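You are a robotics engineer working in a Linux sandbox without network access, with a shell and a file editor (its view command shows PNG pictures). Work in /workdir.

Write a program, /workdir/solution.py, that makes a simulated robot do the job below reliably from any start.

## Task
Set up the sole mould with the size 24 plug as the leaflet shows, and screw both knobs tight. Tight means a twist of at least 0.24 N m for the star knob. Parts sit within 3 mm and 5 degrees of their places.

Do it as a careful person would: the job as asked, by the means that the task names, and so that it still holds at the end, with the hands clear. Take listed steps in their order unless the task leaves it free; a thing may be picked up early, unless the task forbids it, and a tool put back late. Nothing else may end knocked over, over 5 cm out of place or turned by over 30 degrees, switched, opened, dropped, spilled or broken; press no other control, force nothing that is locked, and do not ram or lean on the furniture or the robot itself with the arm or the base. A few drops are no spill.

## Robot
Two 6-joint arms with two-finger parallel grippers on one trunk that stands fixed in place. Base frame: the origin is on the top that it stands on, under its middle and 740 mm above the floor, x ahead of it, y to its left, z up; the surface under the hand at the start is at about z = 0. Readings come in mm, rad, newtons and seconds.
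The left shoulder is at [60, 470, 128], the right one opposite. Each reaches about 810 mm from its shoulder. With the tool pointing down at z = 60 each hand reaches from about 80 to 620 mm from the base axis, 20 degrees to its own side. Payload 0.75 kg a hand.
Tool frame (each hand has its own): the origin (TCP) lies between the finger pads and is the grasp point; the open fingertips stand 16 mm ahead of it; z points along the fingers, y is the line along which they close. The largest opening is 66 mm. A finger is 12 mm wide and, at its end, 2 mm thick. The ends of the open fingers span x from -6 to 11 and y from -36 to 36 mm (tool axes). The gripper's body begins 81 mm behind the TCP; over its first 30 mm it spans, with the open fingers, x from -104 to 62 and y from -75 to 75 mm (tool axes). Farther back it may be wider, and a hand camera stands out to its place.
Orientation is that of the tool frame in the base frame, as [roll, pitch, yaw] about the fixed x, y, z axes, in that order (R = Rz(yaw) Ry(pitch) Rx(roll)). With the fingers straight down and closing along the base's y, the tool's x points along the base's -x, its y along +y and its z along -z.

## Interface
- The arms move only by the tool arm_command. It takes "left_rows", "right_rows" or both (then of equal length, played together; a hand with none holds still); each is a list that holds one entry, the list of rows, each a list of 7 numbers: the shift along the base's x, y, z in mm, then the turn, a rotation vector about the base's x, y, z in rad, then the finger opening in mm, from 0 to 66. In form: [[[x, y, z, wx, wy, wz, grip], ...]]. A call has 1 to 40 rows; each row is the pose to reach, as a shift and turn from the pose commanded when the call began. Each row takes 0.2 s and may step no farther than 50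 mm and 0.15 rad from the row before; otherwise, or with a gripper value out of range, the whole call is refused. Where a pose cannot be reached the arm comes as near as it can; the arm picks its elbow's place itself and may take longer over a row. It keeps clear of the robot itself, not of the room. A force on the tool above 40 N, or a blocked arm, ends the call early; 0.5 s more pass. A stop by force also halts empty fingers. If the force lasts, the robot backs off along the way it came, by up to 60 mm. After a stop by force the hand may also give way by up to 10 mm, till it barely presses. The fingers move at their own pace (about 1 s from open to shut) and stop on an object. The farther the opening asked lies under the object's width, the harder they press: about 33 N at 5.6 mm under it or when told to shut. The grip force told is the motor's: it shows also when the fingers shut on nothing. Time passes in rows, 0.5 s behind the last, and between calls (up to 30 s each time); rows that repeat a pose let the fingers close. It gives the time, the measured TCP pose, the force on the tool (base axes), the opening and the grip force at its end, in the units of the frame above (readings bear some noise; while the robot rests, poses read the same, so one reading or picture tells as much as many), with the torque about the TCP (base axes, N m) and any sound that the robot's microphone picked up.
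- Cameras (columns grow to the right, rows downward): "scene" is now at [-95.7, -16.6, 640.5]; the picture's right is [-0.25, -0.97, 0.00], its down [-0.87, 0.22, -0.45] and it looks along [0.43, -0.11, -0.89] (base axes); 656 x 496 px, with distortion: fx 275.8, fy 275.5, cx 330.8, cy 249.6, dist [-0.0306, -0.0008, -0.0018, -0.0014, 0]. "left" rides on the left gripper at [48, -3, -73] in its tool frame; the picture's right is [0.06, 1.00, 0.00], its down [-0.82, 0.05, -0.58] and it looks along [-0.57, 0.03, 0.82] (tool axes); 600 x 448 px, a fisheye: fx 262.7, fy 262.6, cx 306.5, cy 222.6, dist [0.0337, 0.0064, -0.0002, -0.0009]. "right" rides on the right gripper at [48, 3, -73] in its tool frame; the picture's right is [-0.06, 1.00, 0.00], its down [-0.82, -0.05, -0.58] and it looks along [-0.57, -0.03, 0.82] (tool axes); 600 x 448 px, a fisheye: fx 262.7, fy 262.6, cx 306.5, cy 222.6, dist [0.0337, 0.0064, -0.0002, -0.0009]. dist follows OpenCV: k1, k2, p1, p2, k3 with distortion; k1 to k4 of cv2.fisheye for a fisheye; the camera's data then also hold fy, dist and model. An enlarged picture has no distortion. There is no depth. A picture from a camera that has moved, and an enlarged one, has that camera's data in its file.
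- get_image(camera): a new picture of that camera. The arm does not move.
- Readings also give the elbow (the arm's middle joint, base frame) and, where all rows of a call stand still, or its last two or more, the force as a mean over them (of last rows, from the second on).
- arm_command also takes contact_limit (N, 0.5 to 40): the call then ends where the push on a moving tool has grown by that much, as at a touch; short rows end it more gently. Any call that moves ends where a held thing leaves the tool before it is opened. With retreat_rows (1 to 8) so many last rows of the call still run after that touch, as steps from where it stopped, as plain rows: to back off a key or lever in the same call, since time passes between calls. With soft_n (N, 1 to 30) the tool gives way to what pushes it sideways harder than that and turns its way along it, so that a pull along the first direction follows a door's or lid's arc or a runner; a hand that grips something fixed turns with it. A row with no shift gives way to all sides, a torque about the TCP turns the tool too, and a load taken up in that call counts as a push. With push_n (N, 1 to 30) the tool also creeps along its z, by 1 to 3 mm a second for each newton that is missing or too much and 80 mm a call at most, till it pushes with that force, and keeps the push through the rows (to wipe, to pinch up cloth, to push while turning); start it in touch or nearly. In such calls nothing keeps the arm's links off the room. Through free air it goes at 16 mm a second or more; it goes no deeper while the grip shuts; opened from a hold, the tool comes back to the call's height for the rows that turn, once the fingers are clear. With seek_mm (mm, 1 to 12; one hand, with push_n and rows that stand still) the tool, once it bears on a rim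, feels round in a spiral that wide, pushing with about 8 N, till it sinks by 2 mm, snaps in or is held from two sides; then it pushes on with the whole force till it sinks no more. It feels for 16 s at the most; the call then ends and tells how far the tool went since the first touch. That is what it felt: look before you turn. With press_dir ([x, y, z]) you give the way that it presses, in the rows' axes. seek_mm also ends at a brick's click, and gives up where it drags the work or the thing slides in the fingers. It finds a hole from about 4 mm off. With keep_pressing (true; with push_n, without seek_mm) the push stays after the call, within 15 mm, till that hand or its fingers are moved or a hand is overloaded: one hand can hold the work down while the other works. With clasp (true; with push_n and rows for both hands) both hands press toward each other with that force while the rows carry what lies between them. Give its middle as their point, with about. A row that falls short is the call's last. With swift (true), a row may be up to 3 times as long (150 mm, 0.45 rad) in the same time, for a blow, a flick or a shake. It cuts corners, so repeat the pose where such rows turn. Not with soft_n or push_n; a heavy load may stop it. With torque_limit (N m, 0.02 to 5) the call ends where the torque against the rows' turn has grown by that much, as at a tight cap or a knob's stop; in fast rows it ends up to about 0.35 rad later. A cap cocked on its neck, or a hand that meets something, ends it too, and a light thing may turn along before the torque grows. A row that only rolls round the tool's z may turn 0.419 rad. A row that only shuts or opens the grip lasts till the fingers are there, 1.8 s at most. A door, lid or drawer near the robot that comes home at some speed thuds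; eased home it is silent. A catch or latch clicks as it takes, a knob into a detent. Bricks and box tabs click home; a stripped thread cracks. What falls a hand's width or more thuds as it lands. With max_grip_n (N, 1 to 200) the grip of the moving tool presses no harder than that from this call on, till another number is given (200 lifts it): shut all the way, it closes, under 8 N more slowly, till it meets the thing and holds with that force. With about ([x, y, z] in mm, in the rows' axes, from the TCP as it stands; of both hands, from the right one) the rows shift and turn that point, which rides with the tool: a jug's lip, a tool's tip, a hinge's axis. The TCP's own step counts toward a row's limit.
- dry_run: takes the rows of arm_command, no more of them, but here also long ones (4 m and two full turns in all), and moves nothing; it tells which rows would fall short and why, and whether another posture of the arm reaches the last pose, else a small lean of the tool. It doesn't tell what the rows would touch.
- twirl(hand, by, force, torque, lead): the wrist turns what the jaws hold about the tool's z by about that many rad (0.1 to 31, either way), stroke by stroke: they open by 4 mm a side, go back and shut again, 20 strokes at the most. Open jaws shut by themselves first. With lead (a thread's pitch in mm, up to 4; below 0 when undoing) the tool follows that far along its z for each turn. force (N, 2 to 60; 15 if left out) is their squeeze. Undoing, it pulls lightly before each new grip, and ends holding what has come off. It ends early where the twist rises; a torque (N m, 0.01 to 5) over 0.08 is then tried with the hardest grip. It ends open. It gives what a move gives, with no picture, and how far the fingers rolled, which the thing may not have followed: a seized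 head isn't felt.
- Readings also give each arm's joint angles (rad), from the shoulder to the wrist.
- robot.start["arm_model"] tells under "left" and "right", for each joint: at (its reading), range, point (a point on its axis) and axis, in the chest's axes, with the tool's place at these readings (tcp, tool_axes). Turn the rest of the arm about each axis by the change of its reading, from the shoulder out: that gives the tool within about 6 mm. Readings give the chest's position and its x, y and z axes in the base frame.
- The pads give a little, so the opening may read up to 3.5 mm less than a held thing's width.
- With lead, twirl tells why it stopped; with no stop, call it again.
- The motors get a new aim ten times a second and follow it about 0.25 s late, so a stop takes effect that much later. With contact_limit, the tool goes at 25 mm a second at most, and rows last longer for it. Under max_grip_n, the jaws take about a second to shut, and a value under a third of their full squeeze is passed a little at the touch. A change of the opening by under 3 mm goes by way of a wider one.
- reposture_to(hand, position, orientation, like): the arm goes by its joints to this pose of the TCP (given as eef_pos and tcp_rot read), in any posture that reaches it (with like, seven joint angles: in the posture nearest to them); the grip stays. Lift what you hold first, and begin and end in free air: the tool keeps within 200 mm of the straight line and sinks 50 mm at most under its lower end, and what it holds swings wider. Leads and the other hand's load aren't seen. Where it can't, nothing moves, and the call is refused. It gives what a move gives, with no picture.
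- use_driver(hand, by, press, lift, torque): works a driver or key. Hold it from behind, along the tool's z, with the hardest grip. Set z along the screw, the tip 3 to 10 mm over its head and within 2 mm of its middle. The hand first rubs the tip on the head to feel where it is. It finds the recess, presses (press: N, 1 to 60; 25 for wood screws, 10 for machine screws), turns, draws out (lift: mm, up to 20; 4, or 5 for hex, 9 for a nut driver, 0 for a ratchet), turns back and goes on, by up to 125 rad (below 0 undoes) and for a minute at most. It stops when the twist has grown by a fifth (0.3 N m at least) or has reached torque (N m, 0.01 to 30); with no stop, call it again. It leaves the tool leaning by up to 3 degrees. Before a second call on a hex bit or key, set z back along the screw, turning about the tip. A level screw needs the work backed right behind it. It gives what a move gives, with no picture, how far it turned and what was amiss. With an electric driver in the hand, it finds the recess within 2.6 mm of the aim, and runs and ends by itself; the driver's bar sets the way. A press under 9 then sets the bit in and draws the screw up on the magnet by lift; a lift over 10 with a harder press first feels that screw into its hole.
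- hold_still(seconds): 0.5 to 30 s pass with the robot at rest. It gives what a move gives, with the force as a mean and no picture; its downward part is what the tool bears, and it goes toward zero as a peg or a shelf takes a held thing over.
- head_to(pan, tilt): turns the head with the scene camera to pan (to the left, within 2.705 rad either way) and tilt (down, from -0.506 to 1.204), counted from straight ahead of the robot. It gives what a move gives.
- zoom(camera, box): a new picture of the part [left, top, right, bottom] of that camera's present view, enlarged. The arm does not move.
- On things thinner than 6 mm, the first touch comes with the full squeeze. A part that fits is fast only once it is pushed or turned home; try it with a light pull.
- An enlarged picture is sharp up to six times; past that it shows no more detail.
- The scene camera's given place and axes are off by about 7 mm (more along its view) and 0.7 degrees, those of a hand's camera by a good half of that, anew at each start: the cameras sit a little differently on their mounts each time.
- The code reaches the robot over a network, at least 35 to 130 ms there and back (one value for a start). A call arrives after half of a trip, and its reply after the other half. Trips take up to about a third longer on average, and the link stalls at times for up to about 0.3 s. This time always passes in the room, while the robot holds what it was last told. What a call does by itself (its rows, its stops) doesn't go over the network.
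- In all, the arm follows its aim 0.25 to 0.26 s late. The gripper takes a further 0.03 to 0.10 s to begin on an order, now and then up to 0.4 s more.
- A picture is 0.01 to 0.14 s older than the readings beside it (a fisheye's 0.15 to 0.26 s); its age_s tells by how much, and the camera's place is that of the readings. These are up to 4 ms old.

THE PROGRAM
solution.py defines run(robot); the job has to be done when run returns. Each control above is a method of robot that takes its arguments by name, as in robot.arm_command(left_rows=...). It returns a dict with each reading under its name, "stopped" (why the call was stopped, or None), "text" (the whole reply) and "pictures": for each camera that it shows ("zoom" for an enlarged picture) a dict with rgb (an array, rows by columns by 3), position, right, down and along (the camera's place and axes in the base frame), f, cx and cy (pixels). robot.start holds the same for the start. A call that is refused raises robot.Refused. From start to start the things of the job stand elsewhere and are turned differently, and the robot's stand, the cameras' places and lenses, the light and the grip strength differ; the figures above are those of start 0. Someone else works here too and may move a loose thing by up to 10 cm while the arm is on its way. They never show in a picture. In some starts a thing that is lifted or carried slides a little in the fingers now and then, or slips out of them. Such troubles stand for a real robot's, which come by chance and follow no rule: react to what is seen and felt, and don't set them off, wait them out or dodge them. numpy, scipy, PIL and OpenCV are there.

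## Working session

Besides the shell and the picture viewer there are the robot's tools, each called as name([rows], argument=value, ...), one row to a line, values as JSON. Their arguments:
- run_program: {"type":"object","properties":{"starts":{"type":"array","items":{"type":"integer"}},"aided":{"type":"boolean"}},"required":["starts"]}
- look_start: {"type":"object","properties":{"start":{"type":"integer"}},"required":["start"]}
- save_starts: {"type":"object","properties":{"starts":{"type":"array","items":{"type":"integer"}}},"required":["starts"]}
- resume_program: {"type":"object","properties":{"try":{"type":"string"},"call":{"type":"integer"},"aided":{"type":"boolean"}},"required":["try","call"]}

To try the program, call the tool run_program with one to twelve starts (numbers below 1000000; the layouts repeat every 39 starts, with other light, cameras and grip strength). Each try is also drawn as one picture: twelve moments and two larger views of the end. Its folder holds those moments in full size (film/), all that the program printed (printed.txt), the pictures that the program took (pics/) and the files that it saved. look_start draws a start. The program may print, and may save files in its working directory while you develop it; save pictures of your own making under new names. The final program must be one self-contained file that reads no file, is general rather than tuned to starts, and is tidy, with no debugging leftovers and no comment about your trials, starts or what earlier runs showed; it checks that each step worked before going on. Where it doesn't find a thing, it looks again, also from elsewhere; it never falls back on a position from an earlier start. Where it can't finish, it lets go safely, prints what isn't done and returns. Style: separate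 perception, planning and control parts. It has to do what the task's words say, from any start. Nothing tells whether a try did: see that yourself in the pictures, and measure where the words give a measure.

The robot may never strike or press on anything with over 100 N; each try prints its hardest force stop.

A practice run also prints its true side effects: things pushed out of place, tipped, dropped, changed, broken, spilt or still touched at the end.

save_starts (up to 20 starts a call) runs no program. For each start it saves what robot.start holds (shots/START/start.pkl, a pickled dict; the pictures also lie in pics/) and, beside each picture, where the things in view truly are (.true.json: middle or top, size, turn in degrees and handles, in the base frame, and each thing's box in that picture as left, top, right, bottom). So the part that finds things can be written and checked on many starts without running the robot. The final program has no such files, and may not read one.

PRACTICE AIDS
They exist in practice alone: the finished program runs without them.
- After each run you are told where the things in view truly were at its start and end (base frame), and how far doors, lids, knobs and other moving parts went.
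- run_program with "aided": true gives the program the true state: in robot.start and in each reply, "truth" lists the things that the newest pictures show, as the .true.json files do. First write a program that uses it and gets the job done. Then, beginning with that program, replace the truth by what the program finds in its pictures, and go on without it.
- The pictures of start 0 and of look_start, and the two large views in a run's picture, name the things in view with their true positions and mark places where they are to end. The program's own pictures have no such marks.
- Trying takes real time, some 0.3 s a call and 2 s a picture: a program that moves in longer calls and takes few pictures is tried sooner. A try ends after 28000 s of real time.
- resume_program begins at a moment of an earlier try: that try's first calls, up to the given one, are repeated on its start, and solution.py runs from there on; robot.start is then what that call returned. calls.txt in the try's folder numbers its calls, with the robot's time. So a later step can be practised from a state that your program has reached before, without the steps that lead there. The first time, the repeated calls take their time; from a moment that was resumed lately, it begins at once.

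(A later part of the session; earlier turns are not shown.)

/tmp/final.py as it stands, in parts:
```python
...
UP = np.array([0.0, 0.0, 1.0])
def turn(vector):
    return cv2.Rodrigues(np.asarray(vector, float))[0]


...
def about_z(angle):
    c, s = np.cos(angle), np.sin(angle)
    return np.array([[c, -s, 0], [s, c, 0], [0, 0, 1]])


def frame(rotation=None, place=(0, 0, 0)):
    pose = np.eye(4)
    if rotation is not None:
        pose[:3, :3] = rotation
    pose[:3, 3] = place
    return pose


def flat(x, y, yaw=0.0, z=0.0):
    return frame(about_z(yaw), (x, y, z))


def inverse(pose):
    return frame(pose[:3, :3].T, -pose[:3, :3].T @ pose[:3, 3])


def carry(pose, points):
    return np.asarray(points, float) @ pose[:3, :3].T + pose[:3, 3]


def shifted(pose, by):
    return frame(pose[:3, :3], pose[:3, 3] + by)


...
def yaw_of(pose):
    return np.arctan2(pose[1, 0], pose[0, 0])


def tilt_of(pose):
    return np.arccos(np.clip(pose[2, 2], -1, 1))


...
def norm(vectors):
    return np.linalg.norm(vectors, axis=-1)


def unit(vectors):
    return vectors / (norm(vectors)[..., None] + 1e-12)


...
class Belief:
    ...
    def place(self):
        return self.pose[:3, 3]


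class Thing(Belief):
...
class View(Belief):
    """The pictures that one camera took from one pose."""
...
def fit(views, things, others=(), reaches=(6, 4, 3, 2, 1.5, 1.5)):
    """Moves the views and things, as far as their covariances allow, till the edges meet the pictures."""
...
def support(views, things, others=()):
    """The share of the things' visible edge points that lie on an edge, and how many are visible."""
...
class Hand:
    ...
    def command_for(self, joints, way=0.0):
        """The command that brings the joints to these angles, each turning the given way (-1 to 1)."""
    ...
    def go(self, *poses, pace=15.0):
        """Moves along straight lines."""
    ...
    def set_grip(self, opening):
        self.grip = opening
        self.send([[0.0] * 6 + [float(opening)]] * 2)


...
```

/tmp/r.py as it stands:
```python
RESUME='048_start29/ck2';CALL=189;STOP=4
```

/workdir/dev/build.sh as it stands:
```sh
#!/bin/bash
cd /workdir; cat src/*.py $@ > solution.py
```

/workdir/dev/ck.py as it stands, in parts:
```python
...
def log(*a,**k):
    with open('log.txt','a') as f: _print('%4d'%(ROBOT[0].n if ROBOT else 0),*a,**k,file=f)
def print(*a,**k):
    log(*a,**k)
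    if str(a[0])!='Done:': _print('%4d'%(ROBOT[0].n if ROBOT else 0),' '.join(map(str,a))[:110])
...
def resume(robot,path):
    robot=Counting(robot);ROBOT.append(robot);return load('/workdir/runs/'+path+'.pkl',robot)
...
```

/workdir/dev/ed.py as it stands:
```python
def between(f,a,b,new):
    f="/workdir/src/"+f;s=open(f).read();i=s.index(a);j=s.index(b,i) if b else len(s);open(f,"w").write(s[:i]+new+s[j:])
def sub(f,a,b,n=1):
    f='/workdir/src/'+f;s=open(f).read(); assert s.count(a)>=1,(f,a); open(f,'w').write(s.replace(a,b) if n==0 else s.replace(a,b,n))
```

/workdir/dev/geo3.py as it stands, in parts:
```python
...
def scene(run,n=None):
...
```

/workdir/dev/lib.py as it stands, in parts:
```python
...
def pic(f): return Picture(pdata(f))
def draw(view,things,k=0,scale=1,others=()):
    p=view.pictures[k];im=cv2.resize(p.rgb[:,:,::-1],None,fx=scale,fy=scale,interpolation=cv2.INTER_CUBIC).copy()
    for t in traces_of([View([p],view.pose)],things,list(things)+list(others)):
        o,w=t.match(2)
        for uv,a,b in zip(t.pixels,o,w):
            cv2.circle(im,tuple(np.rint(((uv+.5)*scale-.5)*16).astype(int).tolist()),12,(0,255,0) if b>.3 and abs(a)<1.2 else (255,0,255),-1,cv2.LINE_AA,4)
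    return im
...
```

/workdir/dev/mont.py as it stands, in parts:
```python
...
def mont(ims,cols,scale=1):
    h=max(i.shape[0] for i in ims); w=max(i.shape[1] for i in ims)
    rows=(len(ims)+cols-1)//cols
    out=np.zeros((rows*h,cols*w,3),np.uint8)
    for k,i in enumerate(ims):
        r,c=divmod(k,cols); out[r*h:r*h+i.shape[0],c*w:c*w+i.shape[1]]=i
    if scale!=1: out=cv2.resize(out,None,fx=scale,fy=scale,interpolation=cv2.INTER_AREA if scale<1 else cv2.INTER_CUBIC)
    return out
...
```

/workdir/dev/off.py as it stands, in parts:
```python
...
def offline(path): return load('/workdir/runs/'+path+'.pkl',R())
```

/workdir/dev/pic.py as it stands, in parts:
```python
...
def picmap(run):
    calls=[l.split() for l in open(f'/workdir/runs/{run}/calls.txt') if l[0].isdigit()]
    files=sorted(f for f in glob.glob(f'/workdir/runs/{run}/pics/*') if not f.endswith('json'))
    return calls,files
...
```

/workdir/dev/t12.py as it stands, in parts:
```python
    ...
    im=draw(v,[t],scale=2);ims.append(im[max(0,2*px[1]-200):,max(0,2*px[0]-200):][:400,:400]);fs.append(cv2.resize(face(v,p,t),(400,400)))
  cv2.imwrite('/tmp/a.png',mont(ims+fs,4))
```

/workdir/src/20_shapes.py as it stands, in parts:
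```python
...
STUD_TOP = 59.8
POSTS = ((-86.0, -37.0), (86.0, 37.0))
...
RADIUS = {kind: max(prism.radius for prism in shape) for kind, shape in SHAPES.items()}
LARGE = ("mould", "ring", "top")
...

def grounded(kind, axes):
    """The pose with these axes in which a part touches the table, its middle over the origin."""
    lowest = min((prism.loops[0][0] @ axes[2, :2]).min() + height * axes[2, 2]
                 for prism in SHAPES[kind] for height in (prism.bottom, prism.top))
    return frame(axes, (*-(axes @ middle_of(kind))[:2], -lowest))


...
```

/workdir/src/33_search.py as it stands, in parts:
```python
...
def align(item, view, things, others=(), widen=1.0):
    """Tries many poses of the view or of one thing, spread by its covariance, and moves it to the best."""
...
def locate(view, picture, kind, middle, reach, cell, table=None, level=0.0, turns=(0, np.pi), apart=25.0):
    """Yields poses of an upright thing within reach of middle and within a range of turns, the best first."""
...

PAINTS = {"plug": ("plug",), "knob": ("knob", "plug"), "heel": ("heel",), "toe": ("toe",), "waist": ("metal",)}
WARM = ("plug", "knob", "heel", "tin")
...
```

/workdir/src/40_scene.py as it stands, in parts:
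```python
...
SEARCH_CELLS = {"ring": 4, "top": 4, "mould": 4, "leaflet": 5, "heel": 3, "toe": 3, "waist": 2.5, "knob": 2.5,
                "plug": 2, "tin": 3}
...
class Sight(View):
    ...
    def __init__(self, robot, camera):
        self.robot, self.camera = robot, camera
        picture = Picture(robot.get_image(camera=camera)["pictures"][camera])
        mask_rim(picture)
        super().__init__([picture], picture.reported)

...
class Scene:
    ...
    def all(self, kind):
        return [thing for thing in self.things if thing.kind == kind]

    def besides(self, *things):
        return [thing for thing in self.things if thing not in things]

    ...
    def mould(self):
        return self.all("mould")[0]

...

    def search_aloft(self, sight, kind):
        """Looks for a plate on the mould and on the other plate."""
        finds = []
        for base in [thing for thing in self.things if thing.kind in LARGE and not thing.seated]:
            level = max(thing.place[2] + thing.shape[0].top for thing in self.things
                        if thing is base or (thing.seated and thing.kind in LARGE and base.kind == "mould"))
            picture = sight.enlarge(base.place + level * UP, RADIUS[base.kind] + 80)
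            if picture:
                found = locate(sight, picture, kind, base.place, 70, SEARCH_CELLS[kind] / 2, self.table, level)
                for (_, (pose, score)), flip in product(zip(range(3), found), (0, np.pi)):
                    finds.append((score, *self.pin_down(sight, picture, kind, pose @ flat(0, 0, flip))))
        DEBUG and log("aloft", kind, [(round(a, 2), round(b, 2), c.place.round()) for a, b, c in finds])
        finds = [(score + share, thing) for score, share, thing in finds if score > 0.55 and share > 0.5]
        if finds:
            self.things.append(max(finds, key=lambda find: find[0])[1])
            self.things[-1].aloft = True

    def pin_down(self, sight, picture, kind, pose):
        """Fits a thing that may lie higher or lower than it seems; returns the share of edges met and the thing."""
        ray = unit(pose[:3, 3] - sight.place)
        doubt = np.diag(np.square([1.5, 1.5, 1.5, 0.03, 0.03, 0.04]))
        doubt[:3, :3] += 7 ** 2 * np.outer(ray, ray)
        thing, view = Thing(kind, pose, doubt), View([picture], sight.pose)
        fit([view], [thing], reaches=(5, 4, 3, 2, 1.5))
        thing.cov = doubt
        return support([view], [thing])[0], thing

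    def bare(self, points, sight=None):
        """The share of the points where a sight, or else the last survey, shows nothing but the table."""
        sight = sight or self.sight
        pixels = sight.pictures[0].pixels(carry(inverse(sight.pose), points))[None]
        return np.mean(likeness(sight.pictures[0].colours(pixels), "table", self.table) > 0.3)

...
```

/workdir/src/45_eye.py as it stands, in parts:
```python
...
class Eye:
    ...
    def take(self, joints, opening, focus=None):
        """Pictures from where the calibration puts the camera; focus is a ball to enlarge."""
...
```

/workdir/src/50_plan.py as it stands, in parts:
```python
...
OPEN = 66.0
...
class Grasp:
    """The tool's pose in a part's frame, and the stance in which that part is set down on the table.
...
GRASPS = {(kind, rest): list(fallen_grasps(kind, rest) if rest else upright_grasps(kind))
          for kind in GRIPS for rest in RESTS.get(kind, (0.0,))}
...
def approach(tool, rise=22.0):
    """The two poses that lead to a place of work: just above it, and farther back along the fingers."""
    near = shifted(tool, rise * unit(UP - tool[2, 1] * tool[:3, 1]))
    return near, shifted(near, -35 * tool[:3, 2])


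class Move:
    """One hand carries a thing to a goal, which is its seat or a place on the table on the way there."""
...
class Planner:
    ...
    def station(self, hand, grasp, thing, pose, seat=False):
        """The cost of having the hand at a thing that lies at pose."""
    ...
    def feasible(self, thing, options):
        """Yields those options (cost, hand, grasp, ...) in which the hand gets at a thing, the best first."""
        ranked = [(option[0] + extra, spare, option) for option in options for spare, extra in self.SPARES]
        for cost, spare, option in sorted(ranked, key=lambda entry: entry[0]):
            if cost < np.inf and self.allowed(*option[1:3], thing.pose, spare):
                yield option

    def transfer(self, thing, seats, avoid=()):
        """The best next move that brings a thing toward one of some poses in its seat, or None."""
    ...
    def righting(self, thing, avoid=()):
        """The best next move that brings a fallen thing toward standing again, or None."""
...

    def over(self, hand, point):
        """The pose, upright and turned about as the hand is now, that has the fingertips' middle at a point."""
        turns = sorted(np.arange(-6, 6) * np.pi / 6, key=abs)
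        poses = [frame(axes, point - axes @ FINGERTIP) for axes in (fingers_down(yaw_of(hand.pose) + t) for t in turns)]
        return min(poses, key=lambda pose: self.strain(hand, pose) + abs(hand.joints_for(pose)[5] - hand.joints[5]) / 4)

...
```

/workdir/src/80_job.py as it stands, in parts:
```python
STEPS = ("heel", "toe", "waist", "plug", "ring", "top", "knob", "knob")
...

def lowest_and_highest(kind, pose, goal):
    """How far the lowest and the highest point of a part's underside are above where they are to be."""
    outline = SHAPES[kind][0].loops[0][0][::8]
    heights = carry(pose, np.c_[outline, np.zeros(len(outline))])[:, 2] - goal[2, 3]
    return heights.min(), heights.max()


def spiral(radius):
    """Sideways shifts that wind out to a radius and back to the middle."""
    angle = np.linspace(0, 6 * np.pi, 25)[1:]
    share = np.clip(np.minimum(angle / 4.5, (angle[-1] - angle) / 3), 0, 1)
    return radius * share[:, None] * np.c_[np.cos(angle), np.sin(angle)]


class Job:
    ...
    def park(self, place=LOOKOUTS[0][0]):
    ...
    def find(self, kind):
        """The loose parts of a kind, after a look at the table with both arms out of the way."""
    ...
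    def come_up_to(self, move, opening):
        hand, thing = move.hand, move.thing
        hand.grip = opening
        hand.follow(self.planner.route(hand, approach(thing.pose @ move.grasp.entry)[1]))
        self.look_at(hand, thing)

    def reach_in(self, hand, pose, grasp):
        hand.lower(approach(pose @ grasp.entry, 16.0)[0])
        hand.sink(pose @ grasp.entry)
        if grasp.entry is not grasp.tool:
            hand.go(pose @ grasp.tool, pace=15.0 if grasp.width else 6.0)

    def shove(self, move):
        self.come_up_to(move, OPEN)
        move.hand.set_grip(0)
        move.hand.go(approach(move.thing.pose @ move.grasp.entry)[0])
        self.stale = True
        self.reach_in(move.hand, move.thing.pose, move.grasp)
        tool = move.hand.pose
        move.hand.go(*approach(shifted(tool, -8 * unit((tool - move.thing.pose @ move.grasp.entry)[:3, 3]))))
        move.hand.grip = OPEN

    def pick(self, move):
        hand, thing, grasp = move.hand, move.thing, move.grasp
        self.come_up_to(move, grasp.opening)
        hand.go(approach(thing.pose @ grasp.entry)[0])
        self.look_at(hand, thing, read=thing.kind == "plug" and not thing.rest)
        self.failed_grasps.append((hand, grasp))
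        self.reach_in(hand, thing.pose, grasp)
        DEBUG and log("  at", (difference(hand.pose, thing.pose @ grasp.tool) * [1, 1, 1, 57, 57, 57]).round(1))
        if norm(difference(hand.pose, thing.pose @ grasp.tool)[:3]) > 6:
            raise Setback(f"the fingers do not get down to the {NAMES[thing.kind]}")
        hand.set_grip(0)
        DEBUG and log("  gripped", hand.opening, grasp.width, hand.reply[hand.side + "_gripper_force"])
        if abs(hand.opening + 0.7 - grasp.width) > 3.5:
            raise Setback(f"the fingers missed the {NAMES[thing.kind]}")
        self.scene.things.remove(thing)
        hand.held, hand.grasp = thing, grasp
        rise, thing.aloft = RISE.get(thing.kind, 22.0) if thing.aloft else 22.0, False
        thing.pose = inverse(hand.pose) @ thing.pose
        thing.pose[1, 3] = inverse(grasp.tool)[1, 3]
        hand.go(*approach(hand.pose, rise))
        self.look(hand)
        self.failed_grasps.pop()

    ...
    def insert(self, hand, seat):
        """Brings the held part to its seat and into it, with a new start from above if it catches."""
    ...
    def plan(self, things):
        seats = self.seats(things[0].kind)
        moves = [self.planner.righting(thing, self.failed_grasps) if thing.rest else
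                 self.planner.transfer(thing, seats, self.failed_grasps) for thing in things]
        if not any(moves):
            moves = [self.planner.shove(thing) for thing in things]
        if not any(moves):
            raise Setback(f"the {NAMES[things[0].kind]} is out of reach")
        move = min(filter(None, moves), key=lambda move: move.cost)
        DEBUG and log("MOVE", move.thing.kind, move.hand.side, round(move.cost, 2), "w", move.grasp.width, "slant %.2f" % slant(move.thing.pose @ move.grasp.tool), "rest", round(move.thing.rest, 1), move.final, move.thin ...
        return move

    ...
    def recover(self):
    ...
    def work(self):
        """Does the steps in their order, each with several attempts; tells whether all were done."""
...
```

```bash
cd /workdir && export OMP_NUM_THREADS=1 OPENBLAS_NUM_THREADS=1; cp -r src bak/src055; python3 - <<'E'
import sys; sys.path.insert(0,'dev')
from ed import *
between('40_scene.py','    def search_aloft(self','    def bare(self','''    def search_aloft(self, sight, kind):
        """Looks for a plate that lies, level or not, on the mould or on the other plate."""
        finds = []
        for base in [thing for thing in self.things if thing.kind in LARGE and not thing.seated]:
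            level = max(thing.place[2] + thing.shape[0].top for thing in self.things
                        if thing is base or (thing.seated and thing.kind in LARGE and base.kind == "mould"))
            picture = sight.enlarge(base.place + level * UP, RADIUS[base.kind] + 80)
            if not picture:
                continue
            view, rough = View([picture], sight.pose), []
            found = locate(sight, picture, kind, base.place, 70, SEARCH_CELLS[kind] / 2, self.table, level)
            for (_, (pose, _)), flip, spread in product(zip(range(3), found), (0, np.pi), (0.4, 1.2, 1.8)):
                rough.append(pin_down(view, kind, pose @ flat(0, 0, flip), spread))
            for (_, thing), flip, spread in product(sorted(rough, key=lambda find: -find[0])[:3], (0, np.pi), (0.2, 1)):
                share, thing = pin_down(view, kind, thing.pose @ flat(0, 0, flip), spread)
                # The two plates have the same outline, so a find has to stand above what is known to lie there.
                if lowest_and_highest(kind, thing.pose, flat(0, 0, z=level))[1] + thing.shape[0].top > 4:
                    finds.append((share, thing))
        DEBUG and log("aloft", kind, [(round(float(a), 2), b.place.round().tolist(), round(float(yaw_of(b.pose)), 1)) for a, b in sorted(finds, key=lambda f: -f[0])[:8]])
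        share, thing = max(finds, key=lambda find: find[0], default=(0, None))
        if share > 0.65:
            thing.aloft, thing.cov = True, np.diag(np.square([3, 3, 3, 0.03, 0.03, 0.03]))
            self.things.append(thing)

''')
sub('33_search.py','''PAINTS = {''','''def pin_down(view, kind, pose, spread):
    """Fits a plate that may be tilted, and higher or lower than it seems; returns the share of edges met and it."""
    ray = unit(pose[:3, 3] - view.place)
    thing = Thing(kind, pose, spread * np.array([3, 3, 2, 0.12, 0.12, 0.1]))
    thing.cov[:3, :3] += (12 * spread) ** 2 * np.outer(ray, ray)
    align(thing, view, [thing])
    fit([view], [thing], reaches=(5, 4, 3, 2, 1.5, 1.5))
    return support([view], [thing])[0], thing


PAINTS = {''')
s=open('src/80_job.py').read()
a=s.index('def lowest_and_highest');b=s.index('def spiral')
fn=s[a:b];open('src/80_job.py','w').write(s[:a]+s[b:])
sub('20_shapes.py','def grounded(kind',fn+'def grounded(kind')
sub('50_plan.py','''    def over(self, hand, point):''','''    def swivel(self, plate):
        """For a plate that has caught on one stud and lies on the other: the push that swings it over that one too.

        Such a plate would jam if it were lifted. The fingers stay open, so it drops as soon as it can.
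        """
        holes, studs = (carry(pose, np.c_[POSTS, (height, height)])
                        for pose, height in ((plate.pose, 0), (self.scene.mould.pose, STUD_TOP)))
        high, low = sorted(studs - holes, key=lambda miss: miss[2])
        if norm(low[:2]) > 6 or low[2] < 12 or high[2] > 12 or tilt_of(plate.pose) > 0.4:
            return None
        across = unit(plate.pose[:3, 1] * (1, 1, 0))
        push = (0.55 * high @ across + 10.5 * np.sign(high @ across)) * across
        sweeps = [Grasp(inverse(plate.pose) @ shifted(plate.pose @ grasp.tool, push), grasp.width, 0, entry=grasp.tool)
                  for grasp in GRASPS[plate.kind, 0]]
        options = [(self.station(*key, plate, plate.pose), *key) for key in product(self.hands, sweeps)]
        for cost, hand, grasp in self.feasible(plate, options):
            return Move(cost, plate, hand, grasp, None, False)
        return None

    def over(self, hand, point):''')
sub('80_job.py','''        self.come_up_to(move, OPEN)
        move.hand.set_grip(0)
        move.hand.go(approach(move.thing.pose @ move.grasp.entry)[0])
        self.stale = True
        self.reach_in(move.hand, move.thing.pose, move.grasp)
        tool = move.hand.pose
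        move.hand.go(*approach(shifted(tool, -8 * unit((tool - move.thing.pose @ move.grasp.entry)[:3, 3]))))
        move.hand.grip = OPEN
''','''        hand, thing, grasp = move.hand, move.thing, move.grasp
        self.come_up_to(move, grasp.opening or OPEN)
        hand.set_grip(grasp.opening)
        hand.go(approach(thing.pose @ grasp.entry)[0])
        self.stale = True
        self.reach_in(hand, thing.pose, grasp)
        hand.go(*approach(shifted(hand.pose, -8 * unit((hand.pose - thing.pose @ grasp.entry)[:3, 3]))))
        hand.grip = OPEN
''')
sub('80_job.py','''        moves = [self.planner.righting(thing, self.failed_grasps) if thing.rest else
                 self.planner.transfer(thing, seats, self.failed_grasps) for thing in things]
        if not any(moves):
''','''        moves = [self.planner.swivel(thing) for thing in things if thing.kind in LARGE and thing.aloft]
        if not any(moves):
            moves = [self.planner.righting(thing, self.failed_grasps) if thing.rest else
                     self.planner.transfer(thing, seats, self.failed_grasps) for thing in things]
        if not any(moves):
''')
sub('80_job.py',"hand.go(pose @ grasp.tool, pace=15.0 if grasp.width else 6.0)","hand.go(pose @ grasp.tool, pace=pace)")
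sub('80_job.py',"def reach_in(self, hand, pose, grasp):","def reach_in(self, hand, pose, grasp, pace=15.0):")
sub('80_job.py',"        self.reach_in(hand, thing.pose, grasp)\n        hand.go(*approach(shifted","        self.reach_in(hand, thing.pose, grasp, 3.0 if thing.kind in LARGE else 6.0)\n        hand.go(*approach(shifted")
E
cat > dev/t15.py <<'E'
from off import *
from pic import picmap
import time
def picat(run,k):
    c,f=picmap(run);n=[x[0] for x in c if x[3] in('get_image','zoom')];f=f[len(f)-len(n):];return f[n.index(str(k))]
import builtins
globals()['DEBUG']=True
ims=[]
for run,ck,k,kind in (('054_start47',4,361,'ring'),('054_start47',4,401,'ring'),('054_start51',4,348,'ring'),('054_start53',4,327,'ring'),('054_start53',4,346,'ring'),('039_start13',4,286,'ring'),('048_start22',5,700,'top'),('048_start23',5,475,'top'),('048_start26',5,511,'top')):
    try: j=offline(run+'/ck%d'%ck)
    except Exception as e: print(run,e);continue
    s=j.scene
    s.things=s.besides(*s.all(kind))
    bases=[t for t in s.things if t.kind in LARGE and not t.seated]
    pics=[pic(picat(run,k-len(bases)+1+i)) for i in range(len(bases))]
    class S(View):
        def enlarge(q,p,r): return pics[int(np.argmin([norm((b.place-p)[:2]) for b in bases]))]
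    sight=S(pics,s.sight.pose);t=time.time()
    print(run,[b.kind for b in bases]);s.search_aloft(sight,kind);print(time.time()-t)
    if s.all(kind):
        ims.append(draw(View([pics[[b.kind for b in bases].index('mould')]],sight.pose),s.all(kind)))
        m=j.planner.swivel(s.all(kind)[0]); print('swivel',m and (m.hand.side,m.cost,(m.grasp.tool-m.grasp.entry)[:3,3],m.grasp.width))
cv2.imwrite('/tmp/a.png',mont(ims,3,0.8))
E
cd dev && python3 t15.py
```

```text
054_start47 ['mould', 'top']
aloft ring [(0.97, [372.0, -63.0, 46.0], -1.4), (0.97, [372.0, -63.0, 46.0], -1.4), (0.97, [372.0, -63.0, 46.0], -1.4), (0.97, [372.0, -63.0, 46.0], -1.4), (0.97, [372.0, -63.0, 46.0], -1.4), (0.97, [372.0, -63.0, 46.0], -1.4), (0.68, [372.0, -63.0, 46.0], 1.7), (0.68, [372.0, -63.0, 46.0], 1.7)]
9.057916164398193
swivel ('right', np.float64(0.03992430191248131), array([ -0.19, -22.18,  -1.13]), 24.5)
054_start47 ['mould', 'top']
aloft ring [(0.97, [372.0, -63.0, 46.0], -1.5), (0.97, [372.0, -63.0, 46.0], -1.5), (0.97, [372.0, -63.0, 46.0], -1.5), (0.97, [372.0, -63.0, 46.0], -1.5), (0.97, [372.0, -63.0, 46.0], -1.5), (0.97, [372.0, -63.0, 46.0], -1.5), (0.68, [372.0, -63.0, 46.0], 1.7), (0.68, [372.0, -63.0, 46.0], 1.7)]
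8.737120389938354
swivel ('right', np.float64(0.03323875805224963), array([ -0.15, -21.76,  -0.92]), 24.5)
054_start51 ['top', 'mould']
aloft ring [(0.96, [366.0, 34.0, 46.0], -1.7), (0.96, [366.0, 34.0, 46.0], -1.7), (0.96, [367.0, 34.0, 45.0], -1.7), (0.96, [367.0, 33.0, 44.0], -1.7), (0.96, [368.0, 33.0, 44.0], -1.7), (0.92, [376.0, 32.0, 33.0], -1.7), (0.69, [367.0, 33.0, 45.0], 1.5), (0.69, [368.0, 33.0, 43.0], 1.5)]
9.017539501190186
swivel ('left', np.float64(0.09639759708003452), array([  0.21, -18.03,  -2.08]), 24.5)
054_start53 ['top', 'mould']
aloft ring [(0.59, [425.0, -361.0, 7.0], 1.4), (0.59, [426.0, -362.0, 6.0], 1.4), (0.59, [426.0, -362.0, 5.0], 1.4), (0.58, [424.0, -361.0, 8.0], 1.4), (0.58, [423.0, -361.0, 9.0], 1.4), (0.58, [422.0, -360.0, 11.0], 1.4), (0.56, [421.0, -360.0, 11.0], -1.7), (0.56, [424.0, -361.0, 7.0], -1.7)]
10.771603345870972
054_start53 ['top', 'mould']
aloft ring [(0.58, [423.0, -361.0, 9.0], 1.4), (0.58, [429.0, -363.0, 2.0], 1.4), (0.58, [430.0, -364.0, 1.0], 1.4), (0.57, [427.0, -362.0, 4.0], 1.4), (0.57, [426.0, -362.0, 5.0], 1.4), (0.55, [430.0, -363.0, 1.0], -1.7), (0.55, [427.0, -362.0, 5.0], -1.7), (0.55, [423.0, -361.0, 9.0], -1.7)]
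9.712831020355225
039_start13 ['mould', 'top']
aloft ring [(0.87, [366.0, -65.0, 26.0], -1.6), (0.87, [366.0, -65.0, 26.0], -1.6), (0.87, [366.0, -65.0, 26.0], -1.6), (0.87, [366.0, -65.0, 26.0], -1.6), (0.87, [366.0, -65.0, 26.0], -1.6), (0.87, [366.0, -65.0, 26.0], -1.6), (0.68, [366.0, -65.0, 26.0], 1.6), (0.68, [366.0, -65.0, 26.0], 1.6)]
10.387251853942871
swivel None
048_start22 ['mould']
aloft top [(0.64, [322.0, -67.0, 41.0], 1.6), (0.63, [322.0, -67.0, 42.0], 1.6), (0.63, [322.0, -67.0, 40.0], -1.6), (0.63, [322.0, -67.0, 41.0], 1.6), (0.63, [322.0, -67.0, 41.0], 1.6), (0.63, [322.0, -67.0, 40.0], -1.6), (0.63, [324.0, -67.0, 37.0], 1.6), (0.63, [324.0, -67.0, 37.0], -1.6)]
6.348450183868408
048_start23 ['mould']
aloft top [(0.97, [309.0, -67.0, 38.0], -1.6), (0.97, [309.0, -67.0, 38.0], -1.6), (0.97, [309.0, -67.0, 38.0], -1.6), (0.97, [309.0, -67.0, 38.0], -1.6), (0.97, [309.0, -67.0, 38.0], -1.6), (0.97, [309.0, -67.0, 38.0], -1.6), (0.9, [309.0, -67.0, 38.0], 1.6), (0.9, [309.0, -67.0, 38.0], 1.6)]
5.47308087348938
swivel None
048_start26 ['mould']
aloft top [(0.91, [319.0, -19.0, 38.0], -1.6), (0.91, [319.0, -19.0, 38.0], -1.6), (0.91, [319.0, -19.0, 38.0], -1.6), (0.91, [319.0, -19.0, 38.0], -1.6), (0.91, [319.0, -19.0, 38.0], -1.6), (0.91, [319.0, -19.0, 38.0], -1.6), (0.85, [319.0, -19.0, 38.0], 1.6), (0.85, [319.0, -19.0, 38.0], 1.6)]
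5.319409370422363
swivel None
```

```bash
cd /workdir && export OMP_NUM_THREADS=1 OPENBLAS_NUM_THREADS=1; python3 - <<'E'
import sys; sys.path.insert(0,'dev')
from ed import *
between('40_scene.py','            view, rough = View([picture], sight.pose), []','                # The two plates','''            rough = []
            for heading, tilt in [(0, 0), *product(np.arange(6) * np.pi / 3, (0.17, 0.34))]:
                plane = frame(base.pose[:3, :3] @ turn(tilt * about_z(heading)[:, 1]), base.place + (level + 60 * tilt) * UP)
                found = locate(View([], inverse(plane) @ sight.pose), picture, kind, (0, 0), 70, 3, self.table)
                rough += [(score, plane @ pose) for _, (pose, score) in zip(range(1), found)]
            rough.sort(key=lambda find: -find[0])
            DEBUG and log("  planes", [(round(a, 2), round(float(tilt_of(b)), 2)) for a, b in rough[:6]])
            for (_, pose), flip, spread in product(rough[:4], (0, np.pi), (0.4, 1.0)):
                share, thing = pin_down(View([picture], sight.pose), kind, pose @ flat(0, 0, flip), spread)
''')
E
cd dev && python3 t15.py | cut -c1-200
```

```text
054_start47 ['mould', 'top']
  planes [(1.17, 0.17), (1.04, 0.17), (0.98, 0.34), (0.95, 0.0), (0.84, 0.17), (0.84, 0.17)]
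  planes [(0.98, 0.0), (0.84, 0.17), (0.78, 0.17), (0.75, 0.17), (0.71, 0.17), (0.63, 0.34)]
aloft ring [(0.97, [372.0, -63.0, 46.0], -1.4), (0.97, [372.0, -63.0, 46.0], -1.5), (0.97, [372.0, -63.0, 46.0], -1.4), (0.97, [372.0, -63.0, 46.0], -1.5), (0.97, [372.0, -63.0, 45.0], -1.4), (0.97, [
18.34291434288025
swivel ('right', np.float64(0.039526527481870466), array([ -0.18, -22.27,  -1.13]), 24.5)
054_start47 ['mould', 'top']
  planes [(1.2, 0.17), (1.06, 0.17), (0.97, 0.34), (0.94, 0.0), (0.86, 0.17), (0.84, 0.17)]
  planes [(0.98, 0.0), (0.84, 0.17), (0.78, 0.17), (0.76, 0.17), (0.71, 0.17), (0.63, 0.34)]
aloft ring [(0.97, [372.0, -63.0, 46.0], -1.5), (0.97, [372.0, -63.0, 46.0], -1.5), (0.97, [372.0, -63.0, 46.0], -1.5), (0.97, [372.0, -63.0, 46.0], -1.5), (0.97, [372.0, -63.0, 45.0], -1.5), (0.97, [
17.02708625793457
swivel ('right', np.float64(0.03286584756433886), array([ -0.15, -21.86,  -0.92]), 24.5)
054_start51 ['top', 'mould']
  planes [(0.64, 0.0), (0.55, 0.17), (0.54, 0.17), (0.5, 0.17), (0.49, 0.17), (0.49, 0.34)]
  planes [(0.56, 0.0), (0.54, 0.17), (0.54, 0.17), (0.53, 0.34), (0.52, 0.17), (0.51, 0.17)]
aloft ring [(0.96, [368.0, 33.0, 44.0], -1.7), (0.96, [368.0, 33.0, 44.0], -1.7), (0.96, [368.0, 33.0, 44.0], -1.7), (0.95, [369.0, 33.0, 42.0], -1.7), (0.9, [378.0, 32.0, 30.0], -1.7), (0.68, [377.0,
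16.84750461578369
swivel ('left', np.float64(0.0933125708998051), array([  0.22, -18.85,  -2.11]), 24.5)
054_start53 ['top', 'mould']
  planes [(0.55, 0.0), (0.47, 0.17), (0.46, 0.17), (0.44, 0.17), (0.43, 0.17), (0.4, 0.34)]
  planes [(0.36, 0.34), (0.36, 0.34), (0.36, 0.34), (0.32, 0.34), (0.31, 0.17), (0.31, 0.34)]
aloft ring [(0.59, [418.0, -358.0, 15.0], 1.4), (0.59, [415.0, -357.0, 18.0], 1.4), (0.59, [425.0, -362.0, 6.0], 1.4), (0.59, [424.0, -361.0, 7.0], 1.4), (0.56, [421.0, -359.0, 11.0], -1.7), (0.56, [4
16.321663856506348
054_start53 ['top', 'mould']
  planes [(0.55, 0.0), (0.47, 0.17), (0.46, 0.17), (0.43, 0.17), (0.42, 0.17), (0.41, 0.34)]
  planes [(0.36, 0.34), (0.35, 0.34), (0.35, 0.34), (0.32, 0.34), (0.32, 0.17), (0.31, 0.34)]
aloft ring [(0.58, [419.0, -359.0, 14.0], 1.4), (0.58, [417.0, -358.0, 16.0], 1.4), (0.58, [425.0, -361.0, 7.0], 1.4), (0.58, [427.0, -363.0, 4.0], 1.4), (0.55, [425.0, -361.0, 7.0], -1.7), (0.55, [42
14.473765134811401
039_start13 ['mould', 'top']
  planes [(1.1, 0.0), (1.03, 0.17), (1.01, 0.17), (0.98, 0.17), (0.97, 0.17), (0.94, 0.34)]
  planes [(0.98, 0.0), (0.79, 0.17), (0.7, 0.17), (0.69, 0.17), (0.69, 0.17), (0.68, 0.34)]
aloft ring [(0.87, [366.0, -65.0, 26.0], -1.6), (0.87, [366.0, -65.0, 26.0], -1.6), (0.87, [366.0, -65.0, 26.0], -1.6), (0.87, [366.0, -65.0, 26.0], -1.6), (0.87, [366.0, -65.0, 26.0], -1.6), (0.87, [
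16.304610013961792
swivel None
048_start22 ['mould']
  planes [(0.47, 0.17), (0.46, 0.17), (0.46, 0.0), (0.45, 0.17), (0.45, 0.17), (0.44, 0.17)]
aloft top [(0.82, [331.0, -67.0, 53.0], 1.5), (0.63, [324.0, -67.0, 39.0], 1.6), (0.63, [324.0, -67.0, 39.0], -1.6), (0.63, [312.0, -67.0, 53.0], 1.6), (0.62, [311.0, -68.0, 55.0], 1.6), (0.62, [308.0
8.557279825210571
swivel None
048_start23 ['mould']
  planes [(1.08, 0.0), (1.0, 0.17), (0.98, 0.17), (0.96, 0.34), (0.94, 0.17), (0.92, 0.34)]
aloft top [(0.97, [309.0, -67.0, 38.0], -1.6), (0.97, [309.0, -67.0, 38.0], -1.6), (0.97, [309.0, -67.0, 38.0], -1.6), (0.97, [309.0, -67.0, 38.0], -1.6), (0.9, [309.0, -67.0, 38.0], 1.6), (0.9, [309.
7.420736789703369
swivel None
048_start26 ['mould']
  planes [(1.08, 0.0), (1.02, 0.17), (1.0, 0.17), (0.96, 0.34), (0.96, 0.17), (0.95, 0.34)]
aloft top [(0.91, [319.0, -19.0, 38.0], -1.6), (0.91, [319.0, -19.0, 38.0], -1.6), (0.91, [319.0, -19.0, 38.0], -1.6), (0.91, [319.0, -19.0, 38.0], -1.6), (0.85, [319.0, -19.0, 38.0], 1.6), (0.85, [31
6.881146669387817
swivel None
```

```bash
cd /workdir && export OMP_NUM_THREADS=1 OPENBLAS_NUM_THREADS=1; sed -i "s/    bases=\[t for t in s.things if t.kind in LARGE and not t.seated\]/    bases=sorted([t for t in s.things if t.kind in LARGE and not t.seated],key=lambda t:t.kind)/; s/,('048_start22',5,700,'top')//" dev/t15.py; cd dev && python3 t15.py | cut -c1-200 | sed -n 11,32p
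```

```text
15.404477596282959
swivel ('right', np.float64(0.03286584756433886), array([ -0.15, -21.86,  -0.92]), 24.5)
054_start51 ['mould', 'top']
  planes [(0.97, 0.0), (0.79, 0.17), (0.75, 0.17), (0.74, 0.17), (0.72, 0.17), (0.64, 0.17)]
  planes [(0.93, 0.17), (0.92, 0.17), (0.9, 0.0), (0.87, 0.17), (0.84, 0.17), (0.83, 0.34)]
aloft ring [(0.96, [366.0, 34.0, 46.0], -1.7), (0.96, [366.0, 34.0, 46.0], -1.7), (0.96, [366.0, 34.0, 46.0], -1.7), (0.96, [366.0, 34.0, 46.0], -1.7), (0.96, [366.0, 34.0, 46.0], -1.7), (0.96, [366.0
14.765750646591187
swivel ('left', np.float64(0.09637938410832216), array([  0.21, -17.98,  -2.08]), 24.5)
054_start53 ['mould', 'top']
  planes [(0.99, 0.0), (0.77, 0.17), (0.69, 0.17), (0.68, 0.17), (0.68, 0.17), (0.68, 0.34)]
  planes [(0.77, 0.17), (0.76, 0.17), (0.75, 0.34), (0.65, 0.34), (0.64, 0.34), (0.63, 0.0)]
aloft ring [(0.95, [378.0, -30.0, 43.0], -1.6), (0.95, [378.0, -30.0, 43.0], -1.6), (0.95, [378.0, -30.0, 43.0], -1.6), (0.71, [378.0, -30.0, 43.0], 1.5), (0.71, [378.0, -30.0, 43.0], 1.5), (0.7, [378
14.243529081344604
swivel None
054_start53 ['mould', 'top']
  planes [(0.99, 0.0), (0.77, 0.17), (0.7, 0.17), (0.68, 0.17), (0.68, 0.17), (0.67, 0.34)]
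  planes [(0.77, 0.17), (0.75, 0.17), (0.74, 0.34), (0.65, 0.34), (0.64, 0.34), (0.63, 0.0)]
aloft ring [(0.95, [378.0, -30.0, 43.0], -1.6), (0.95, [378.0, -30.0, 43.0], -1.6), (0.95, [378.0, -30.0, 43.0], -1.6), (0.93, [380.0, -30.0, 41.0], -1.6), (0.7, [378.0, -30.0, 43.0], 1.5), (0.7, [378
15.446963548660278
swivel None
039_start13 ['mould', 'top']
  planes [(1.1, 0.0), (1.03, 0.17), (1.01, 0.17), (0.98, 0.17), (0.97, 0.17), (0.94, 0.34)]
```

View /tmp/a.png

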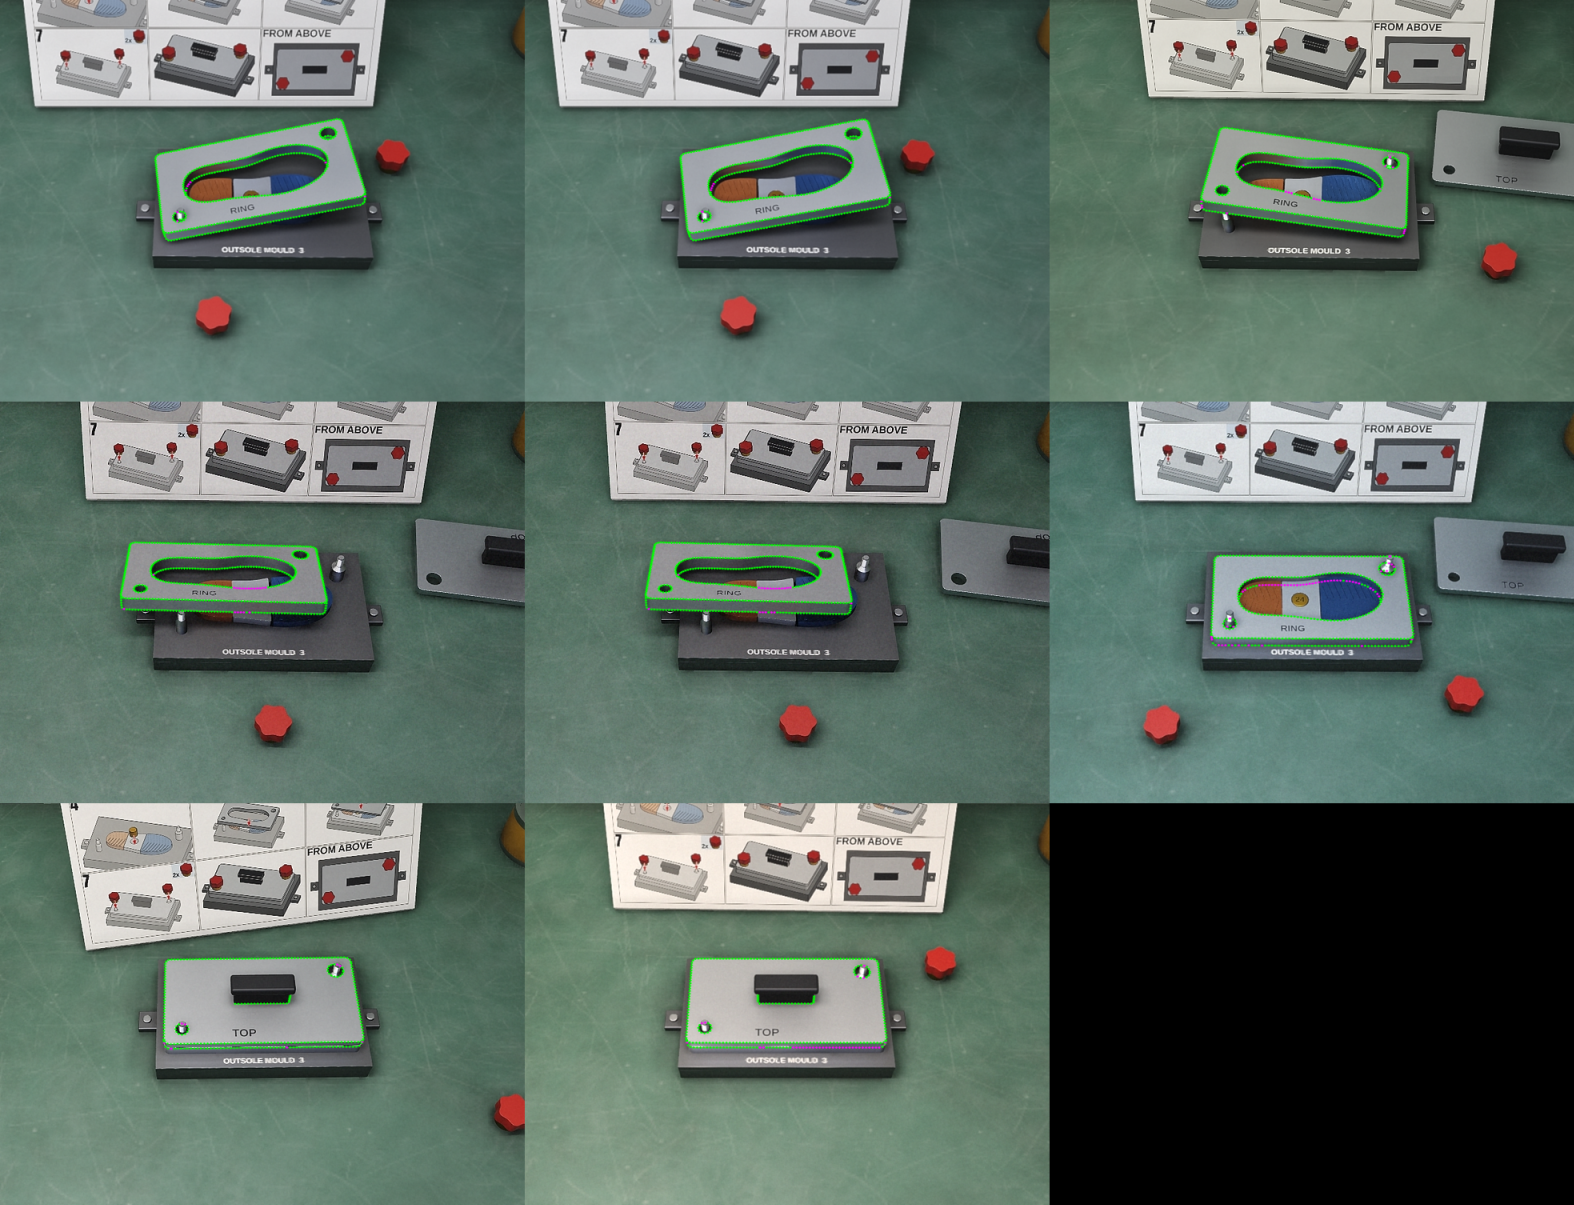

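```bash
cd /workdir && grep -h "^345 " runs/054_start47/calls.txt; grep -h "^332 " runs/054_start51/calls.txt;  grep -h "^311 " runs/054_start53/calls.txt; cat > dev/rsm.py <<'E'
def run(robot):
    t=robot.start['time_s']
    if t<1: return
    path,call,stop=min(MULTI,key=lambda m:abs(m[0]-t))[1:]
    j=resume(robot,path)
    j.robot.n=call;j.stale=True;j.setbacks=1
    for h in j.hands: h.take(robot.start);h.command=h.command_for(h.joints);h.parked=None;h.grip=min(66,max(h.opening,30))
    globals()['STEPS']=STEPS[:stop]
    j.recover();j.work();j.park()
E
python3 - <<'E'
out=[]
for r,ck,c,stop in (('054_start47','ck4',345,5),('054_start51','ck4',332,5),('054_start53','ck4',311,5)):
    t=[float(l.split()[1]) for l in open(f'/workdir/runs/{r}/calls.txt') if l.split()[0]==str(c)][0]
    out.append((t,r+'/'+ck,c,stop))
open('/tmp/r.py','w').write('MULTI=%r\n'%out);print(out)
E
dev/build.sh dev/ck.py /tmp/r.py dev/rsm.py
```

```text
345 382.6 s arm_command
332 363.6 s reposture_to
311 340.8 s arm_command
[(382.6, '054_start47/ck4', 345, 5), (363.6, '054_start51/ck4', 332, 5), (340.8, '054_start53/ck4', 311, 5)]
```

resume_program(try="054_start47", call=345, aided=true)

```text
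start 47: the program ran to its end; ended at 489 s after 66 calls; force stops 0; side effects: none; picture: runs/056_start47/film.png
truly, at the start (base frame, mm): heel insert middle [197.0, -150.0, 8.0], turned 30.0 degrees; waist insert middle [467.0, 119.0, 8.0], turned 39.0 degrees; toe insert middle [105.0, 150.0, 8.0], turned 157.0 degrees; size plug middle [106.0, -281.0, 8.0], turned -7.0 degrees; ring plate middle [356.0, 338.0, 7.0], turned -32.0 degrees; top plate middle [337.0, -535.0, 22.0], turned -158.0 degrees; star knob middle [228.0, -18.0, 14.0], turned -13.0 degrees; star knob middle [435.0, -227.0, 14.0], turned 80.0 degrees; mould leaflet middle [620.0, -8.0, 133.0], turned -89.0 degrees; size plug middle [255.0, -380.0, 8.0], turned -90.0 degrees; size plug middle [310.0, -410.0, 8.0], turned -90.0 degrees
truly, at the end (base frame, mm): heel insert middle [364.0, -16.0, 26.0], turned -90.0 degrees; waist insert middle [363.0, -61.0, 26.0], turned -90.0 degrees; toe insert middle [365.0, -114.0, 26.0], turned -90.0 degrees; size plug middle [364.0, -60.0, 26.0], turned -91.0 degrees; ring plate middle [365.0, -70.0, 33.0], turned -90.0 degrees; top plate middle [337.0, -535.0, 22.0], turned -158.0 degrees; star knob middle [228.0, -18.0, 14.0], turned -13.0 degrees; star knob middle [435.0, -227.0, 14.0], turned 80.0 degrees; size plug middle [310.0, -410.0, 8.0], turned -90.0 degrees; size plug middle [255.0, -380.0, 8.0], turned -90.0 degrees; sealed wax tin middle [645.0, -470.0, 30.0], turned -78.0 degrees
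```

resume_program(try="054_start51", call=332, aided=true)

```text
start 51: the program ran to its end; ended at 523 s after 99 calls; force stops 0; side effects: none; picture: runs/057_start51/film.png
truly, at the start (base frame, mm): heel insert middle [219.0, 134.0, 8.0], turned 13.0 degrees; waist insert middle [487.0, 93.0, 8.0], turned 24.0 degrees; toe insert middle [324.0, 220.0, 8.0], turned -97.0 degrees; size plug middle [223.0, -240.0, 8.0], turned -165.0 degrees; ring plate middle [321.0, 426.0, 7.0], turned 24.0 degrees; top plate middle [449.0, -217.0, 22.0], turned -97.0 degrees; star knob middle [168.0, -294.0, 14.0], turned -172.0 degrees; star knob middle [296.0, -169.0, 14.0], turned -17.0 degrees; size plug middle [310.0, -310.0, 8.0], turned -90.0 degrees; size plug middle [255.0, -280.0, 8.0], turned -90.0 degrees; sealed wax tin middle [645.0, -370.0, 30.0], turned -78.0 degrees
truly, at the end (base frame, mm): heel insert middle [364.0, 84.0, 26.0], turned -90.0 degrees; waist insert middle [363.0, 40.0, 26.0], turned -90.0 degrees; toe insert middle [365.0, -14.0, 26.0], turned -90.0 degrees; size plug middle [363.0, 40.0, 26.0], turned -93.0 degrees; ring plate middle [365.0, 30.0, 33.0], turned -90.0 degrees; top plate middle [449.0, -217.0, 22.0], turned -97.0 degrees; star knob middle [168.0, -294.0, 14.0], turned -172.0 degrees; star knob middle [296.0, -169.0, 14.0], turned -17.0 degrees; size plug middle [310.0, -310.0, 8.0], turned -90.0 degrees; size plug middle [255.0, -280.0, 8.0], turned -90.0 degrees; sealed wax tin middle [645.0, -370.0, 30.0], turned -78.0 degrees
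```

resume_program(try="054_start53", call=311, aided=true)

```text
start 53: the program ran to its end; ended at 550 s after 158 calls; force stops 0; side effects: none; picture: runs/058_start53/film.png
truly, at the start (base frame, mm): heel insert middle [60.0, 103.0, 8.0], turned -180.0 degrees; waist insert middle [247.0, 56.0, 8.0], turned 121.0 degrees; toe insert middle [338.0, 342.0, 8.0], turned -118.0 degrees; size plug middle [242.0, -197.0, 8.0], turned 32.0 degrees; ring plate middle [406.0, 186.0, 7.0], turned 175.0 degrees; top plate middle [437.0, -363.0, 22.0], turned 82.0 degrees; star knob middle [222.0, -76.0, 14.0], turned -34.0 degrees; star knob middle [120.0, -323.0, 14.0], turned -61.0 degrees; size plug middle [310.0, -410.0, 8.0], turned -90.0 degrees; size plug middle [255.0, -380.0, 8.0], turned -90.0 degrees; sealed wax tin middle [645.0, -470.0, 30.0], turned -78.0 degrees
truly, at the end (base frame, mm): heel insert middle [364.0, -15.0, 26.0], turned -90.0 degrees; waist insert middle [364.0, -59.0, 26.0], turned -89.0 degrees; toe insert middle [365.0, -114.0, 26.0], turned -91.0 degrees; size plug middle [364.0, -58.0, 26.0], turned -89.0 degrees; ring plate middle [365.0, -70.0, 33.0], turned -90.0 degrees; top plate middle [437.0, -363.0, 22.0], turned 82.0 degrees; star knob middle [216.0, -82.0, 14.0], turned -40.0 degrees; star knob middle [120.0, -323.0, 14.0], turned -61.0 degrees; size plug middle [310.0, -410.0, 8.0], turned -90.0 degrees; size plug middle [255.0, -380.0, 8.0], turned -90.0 degrees; sealed wax tin middle [645.0, -470.0, 30.0], turned -78.0 degrees
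 371 Setback: the right arm was stopped: stopped in row 1 (right hand): the held thing left the tool; the commanded
```

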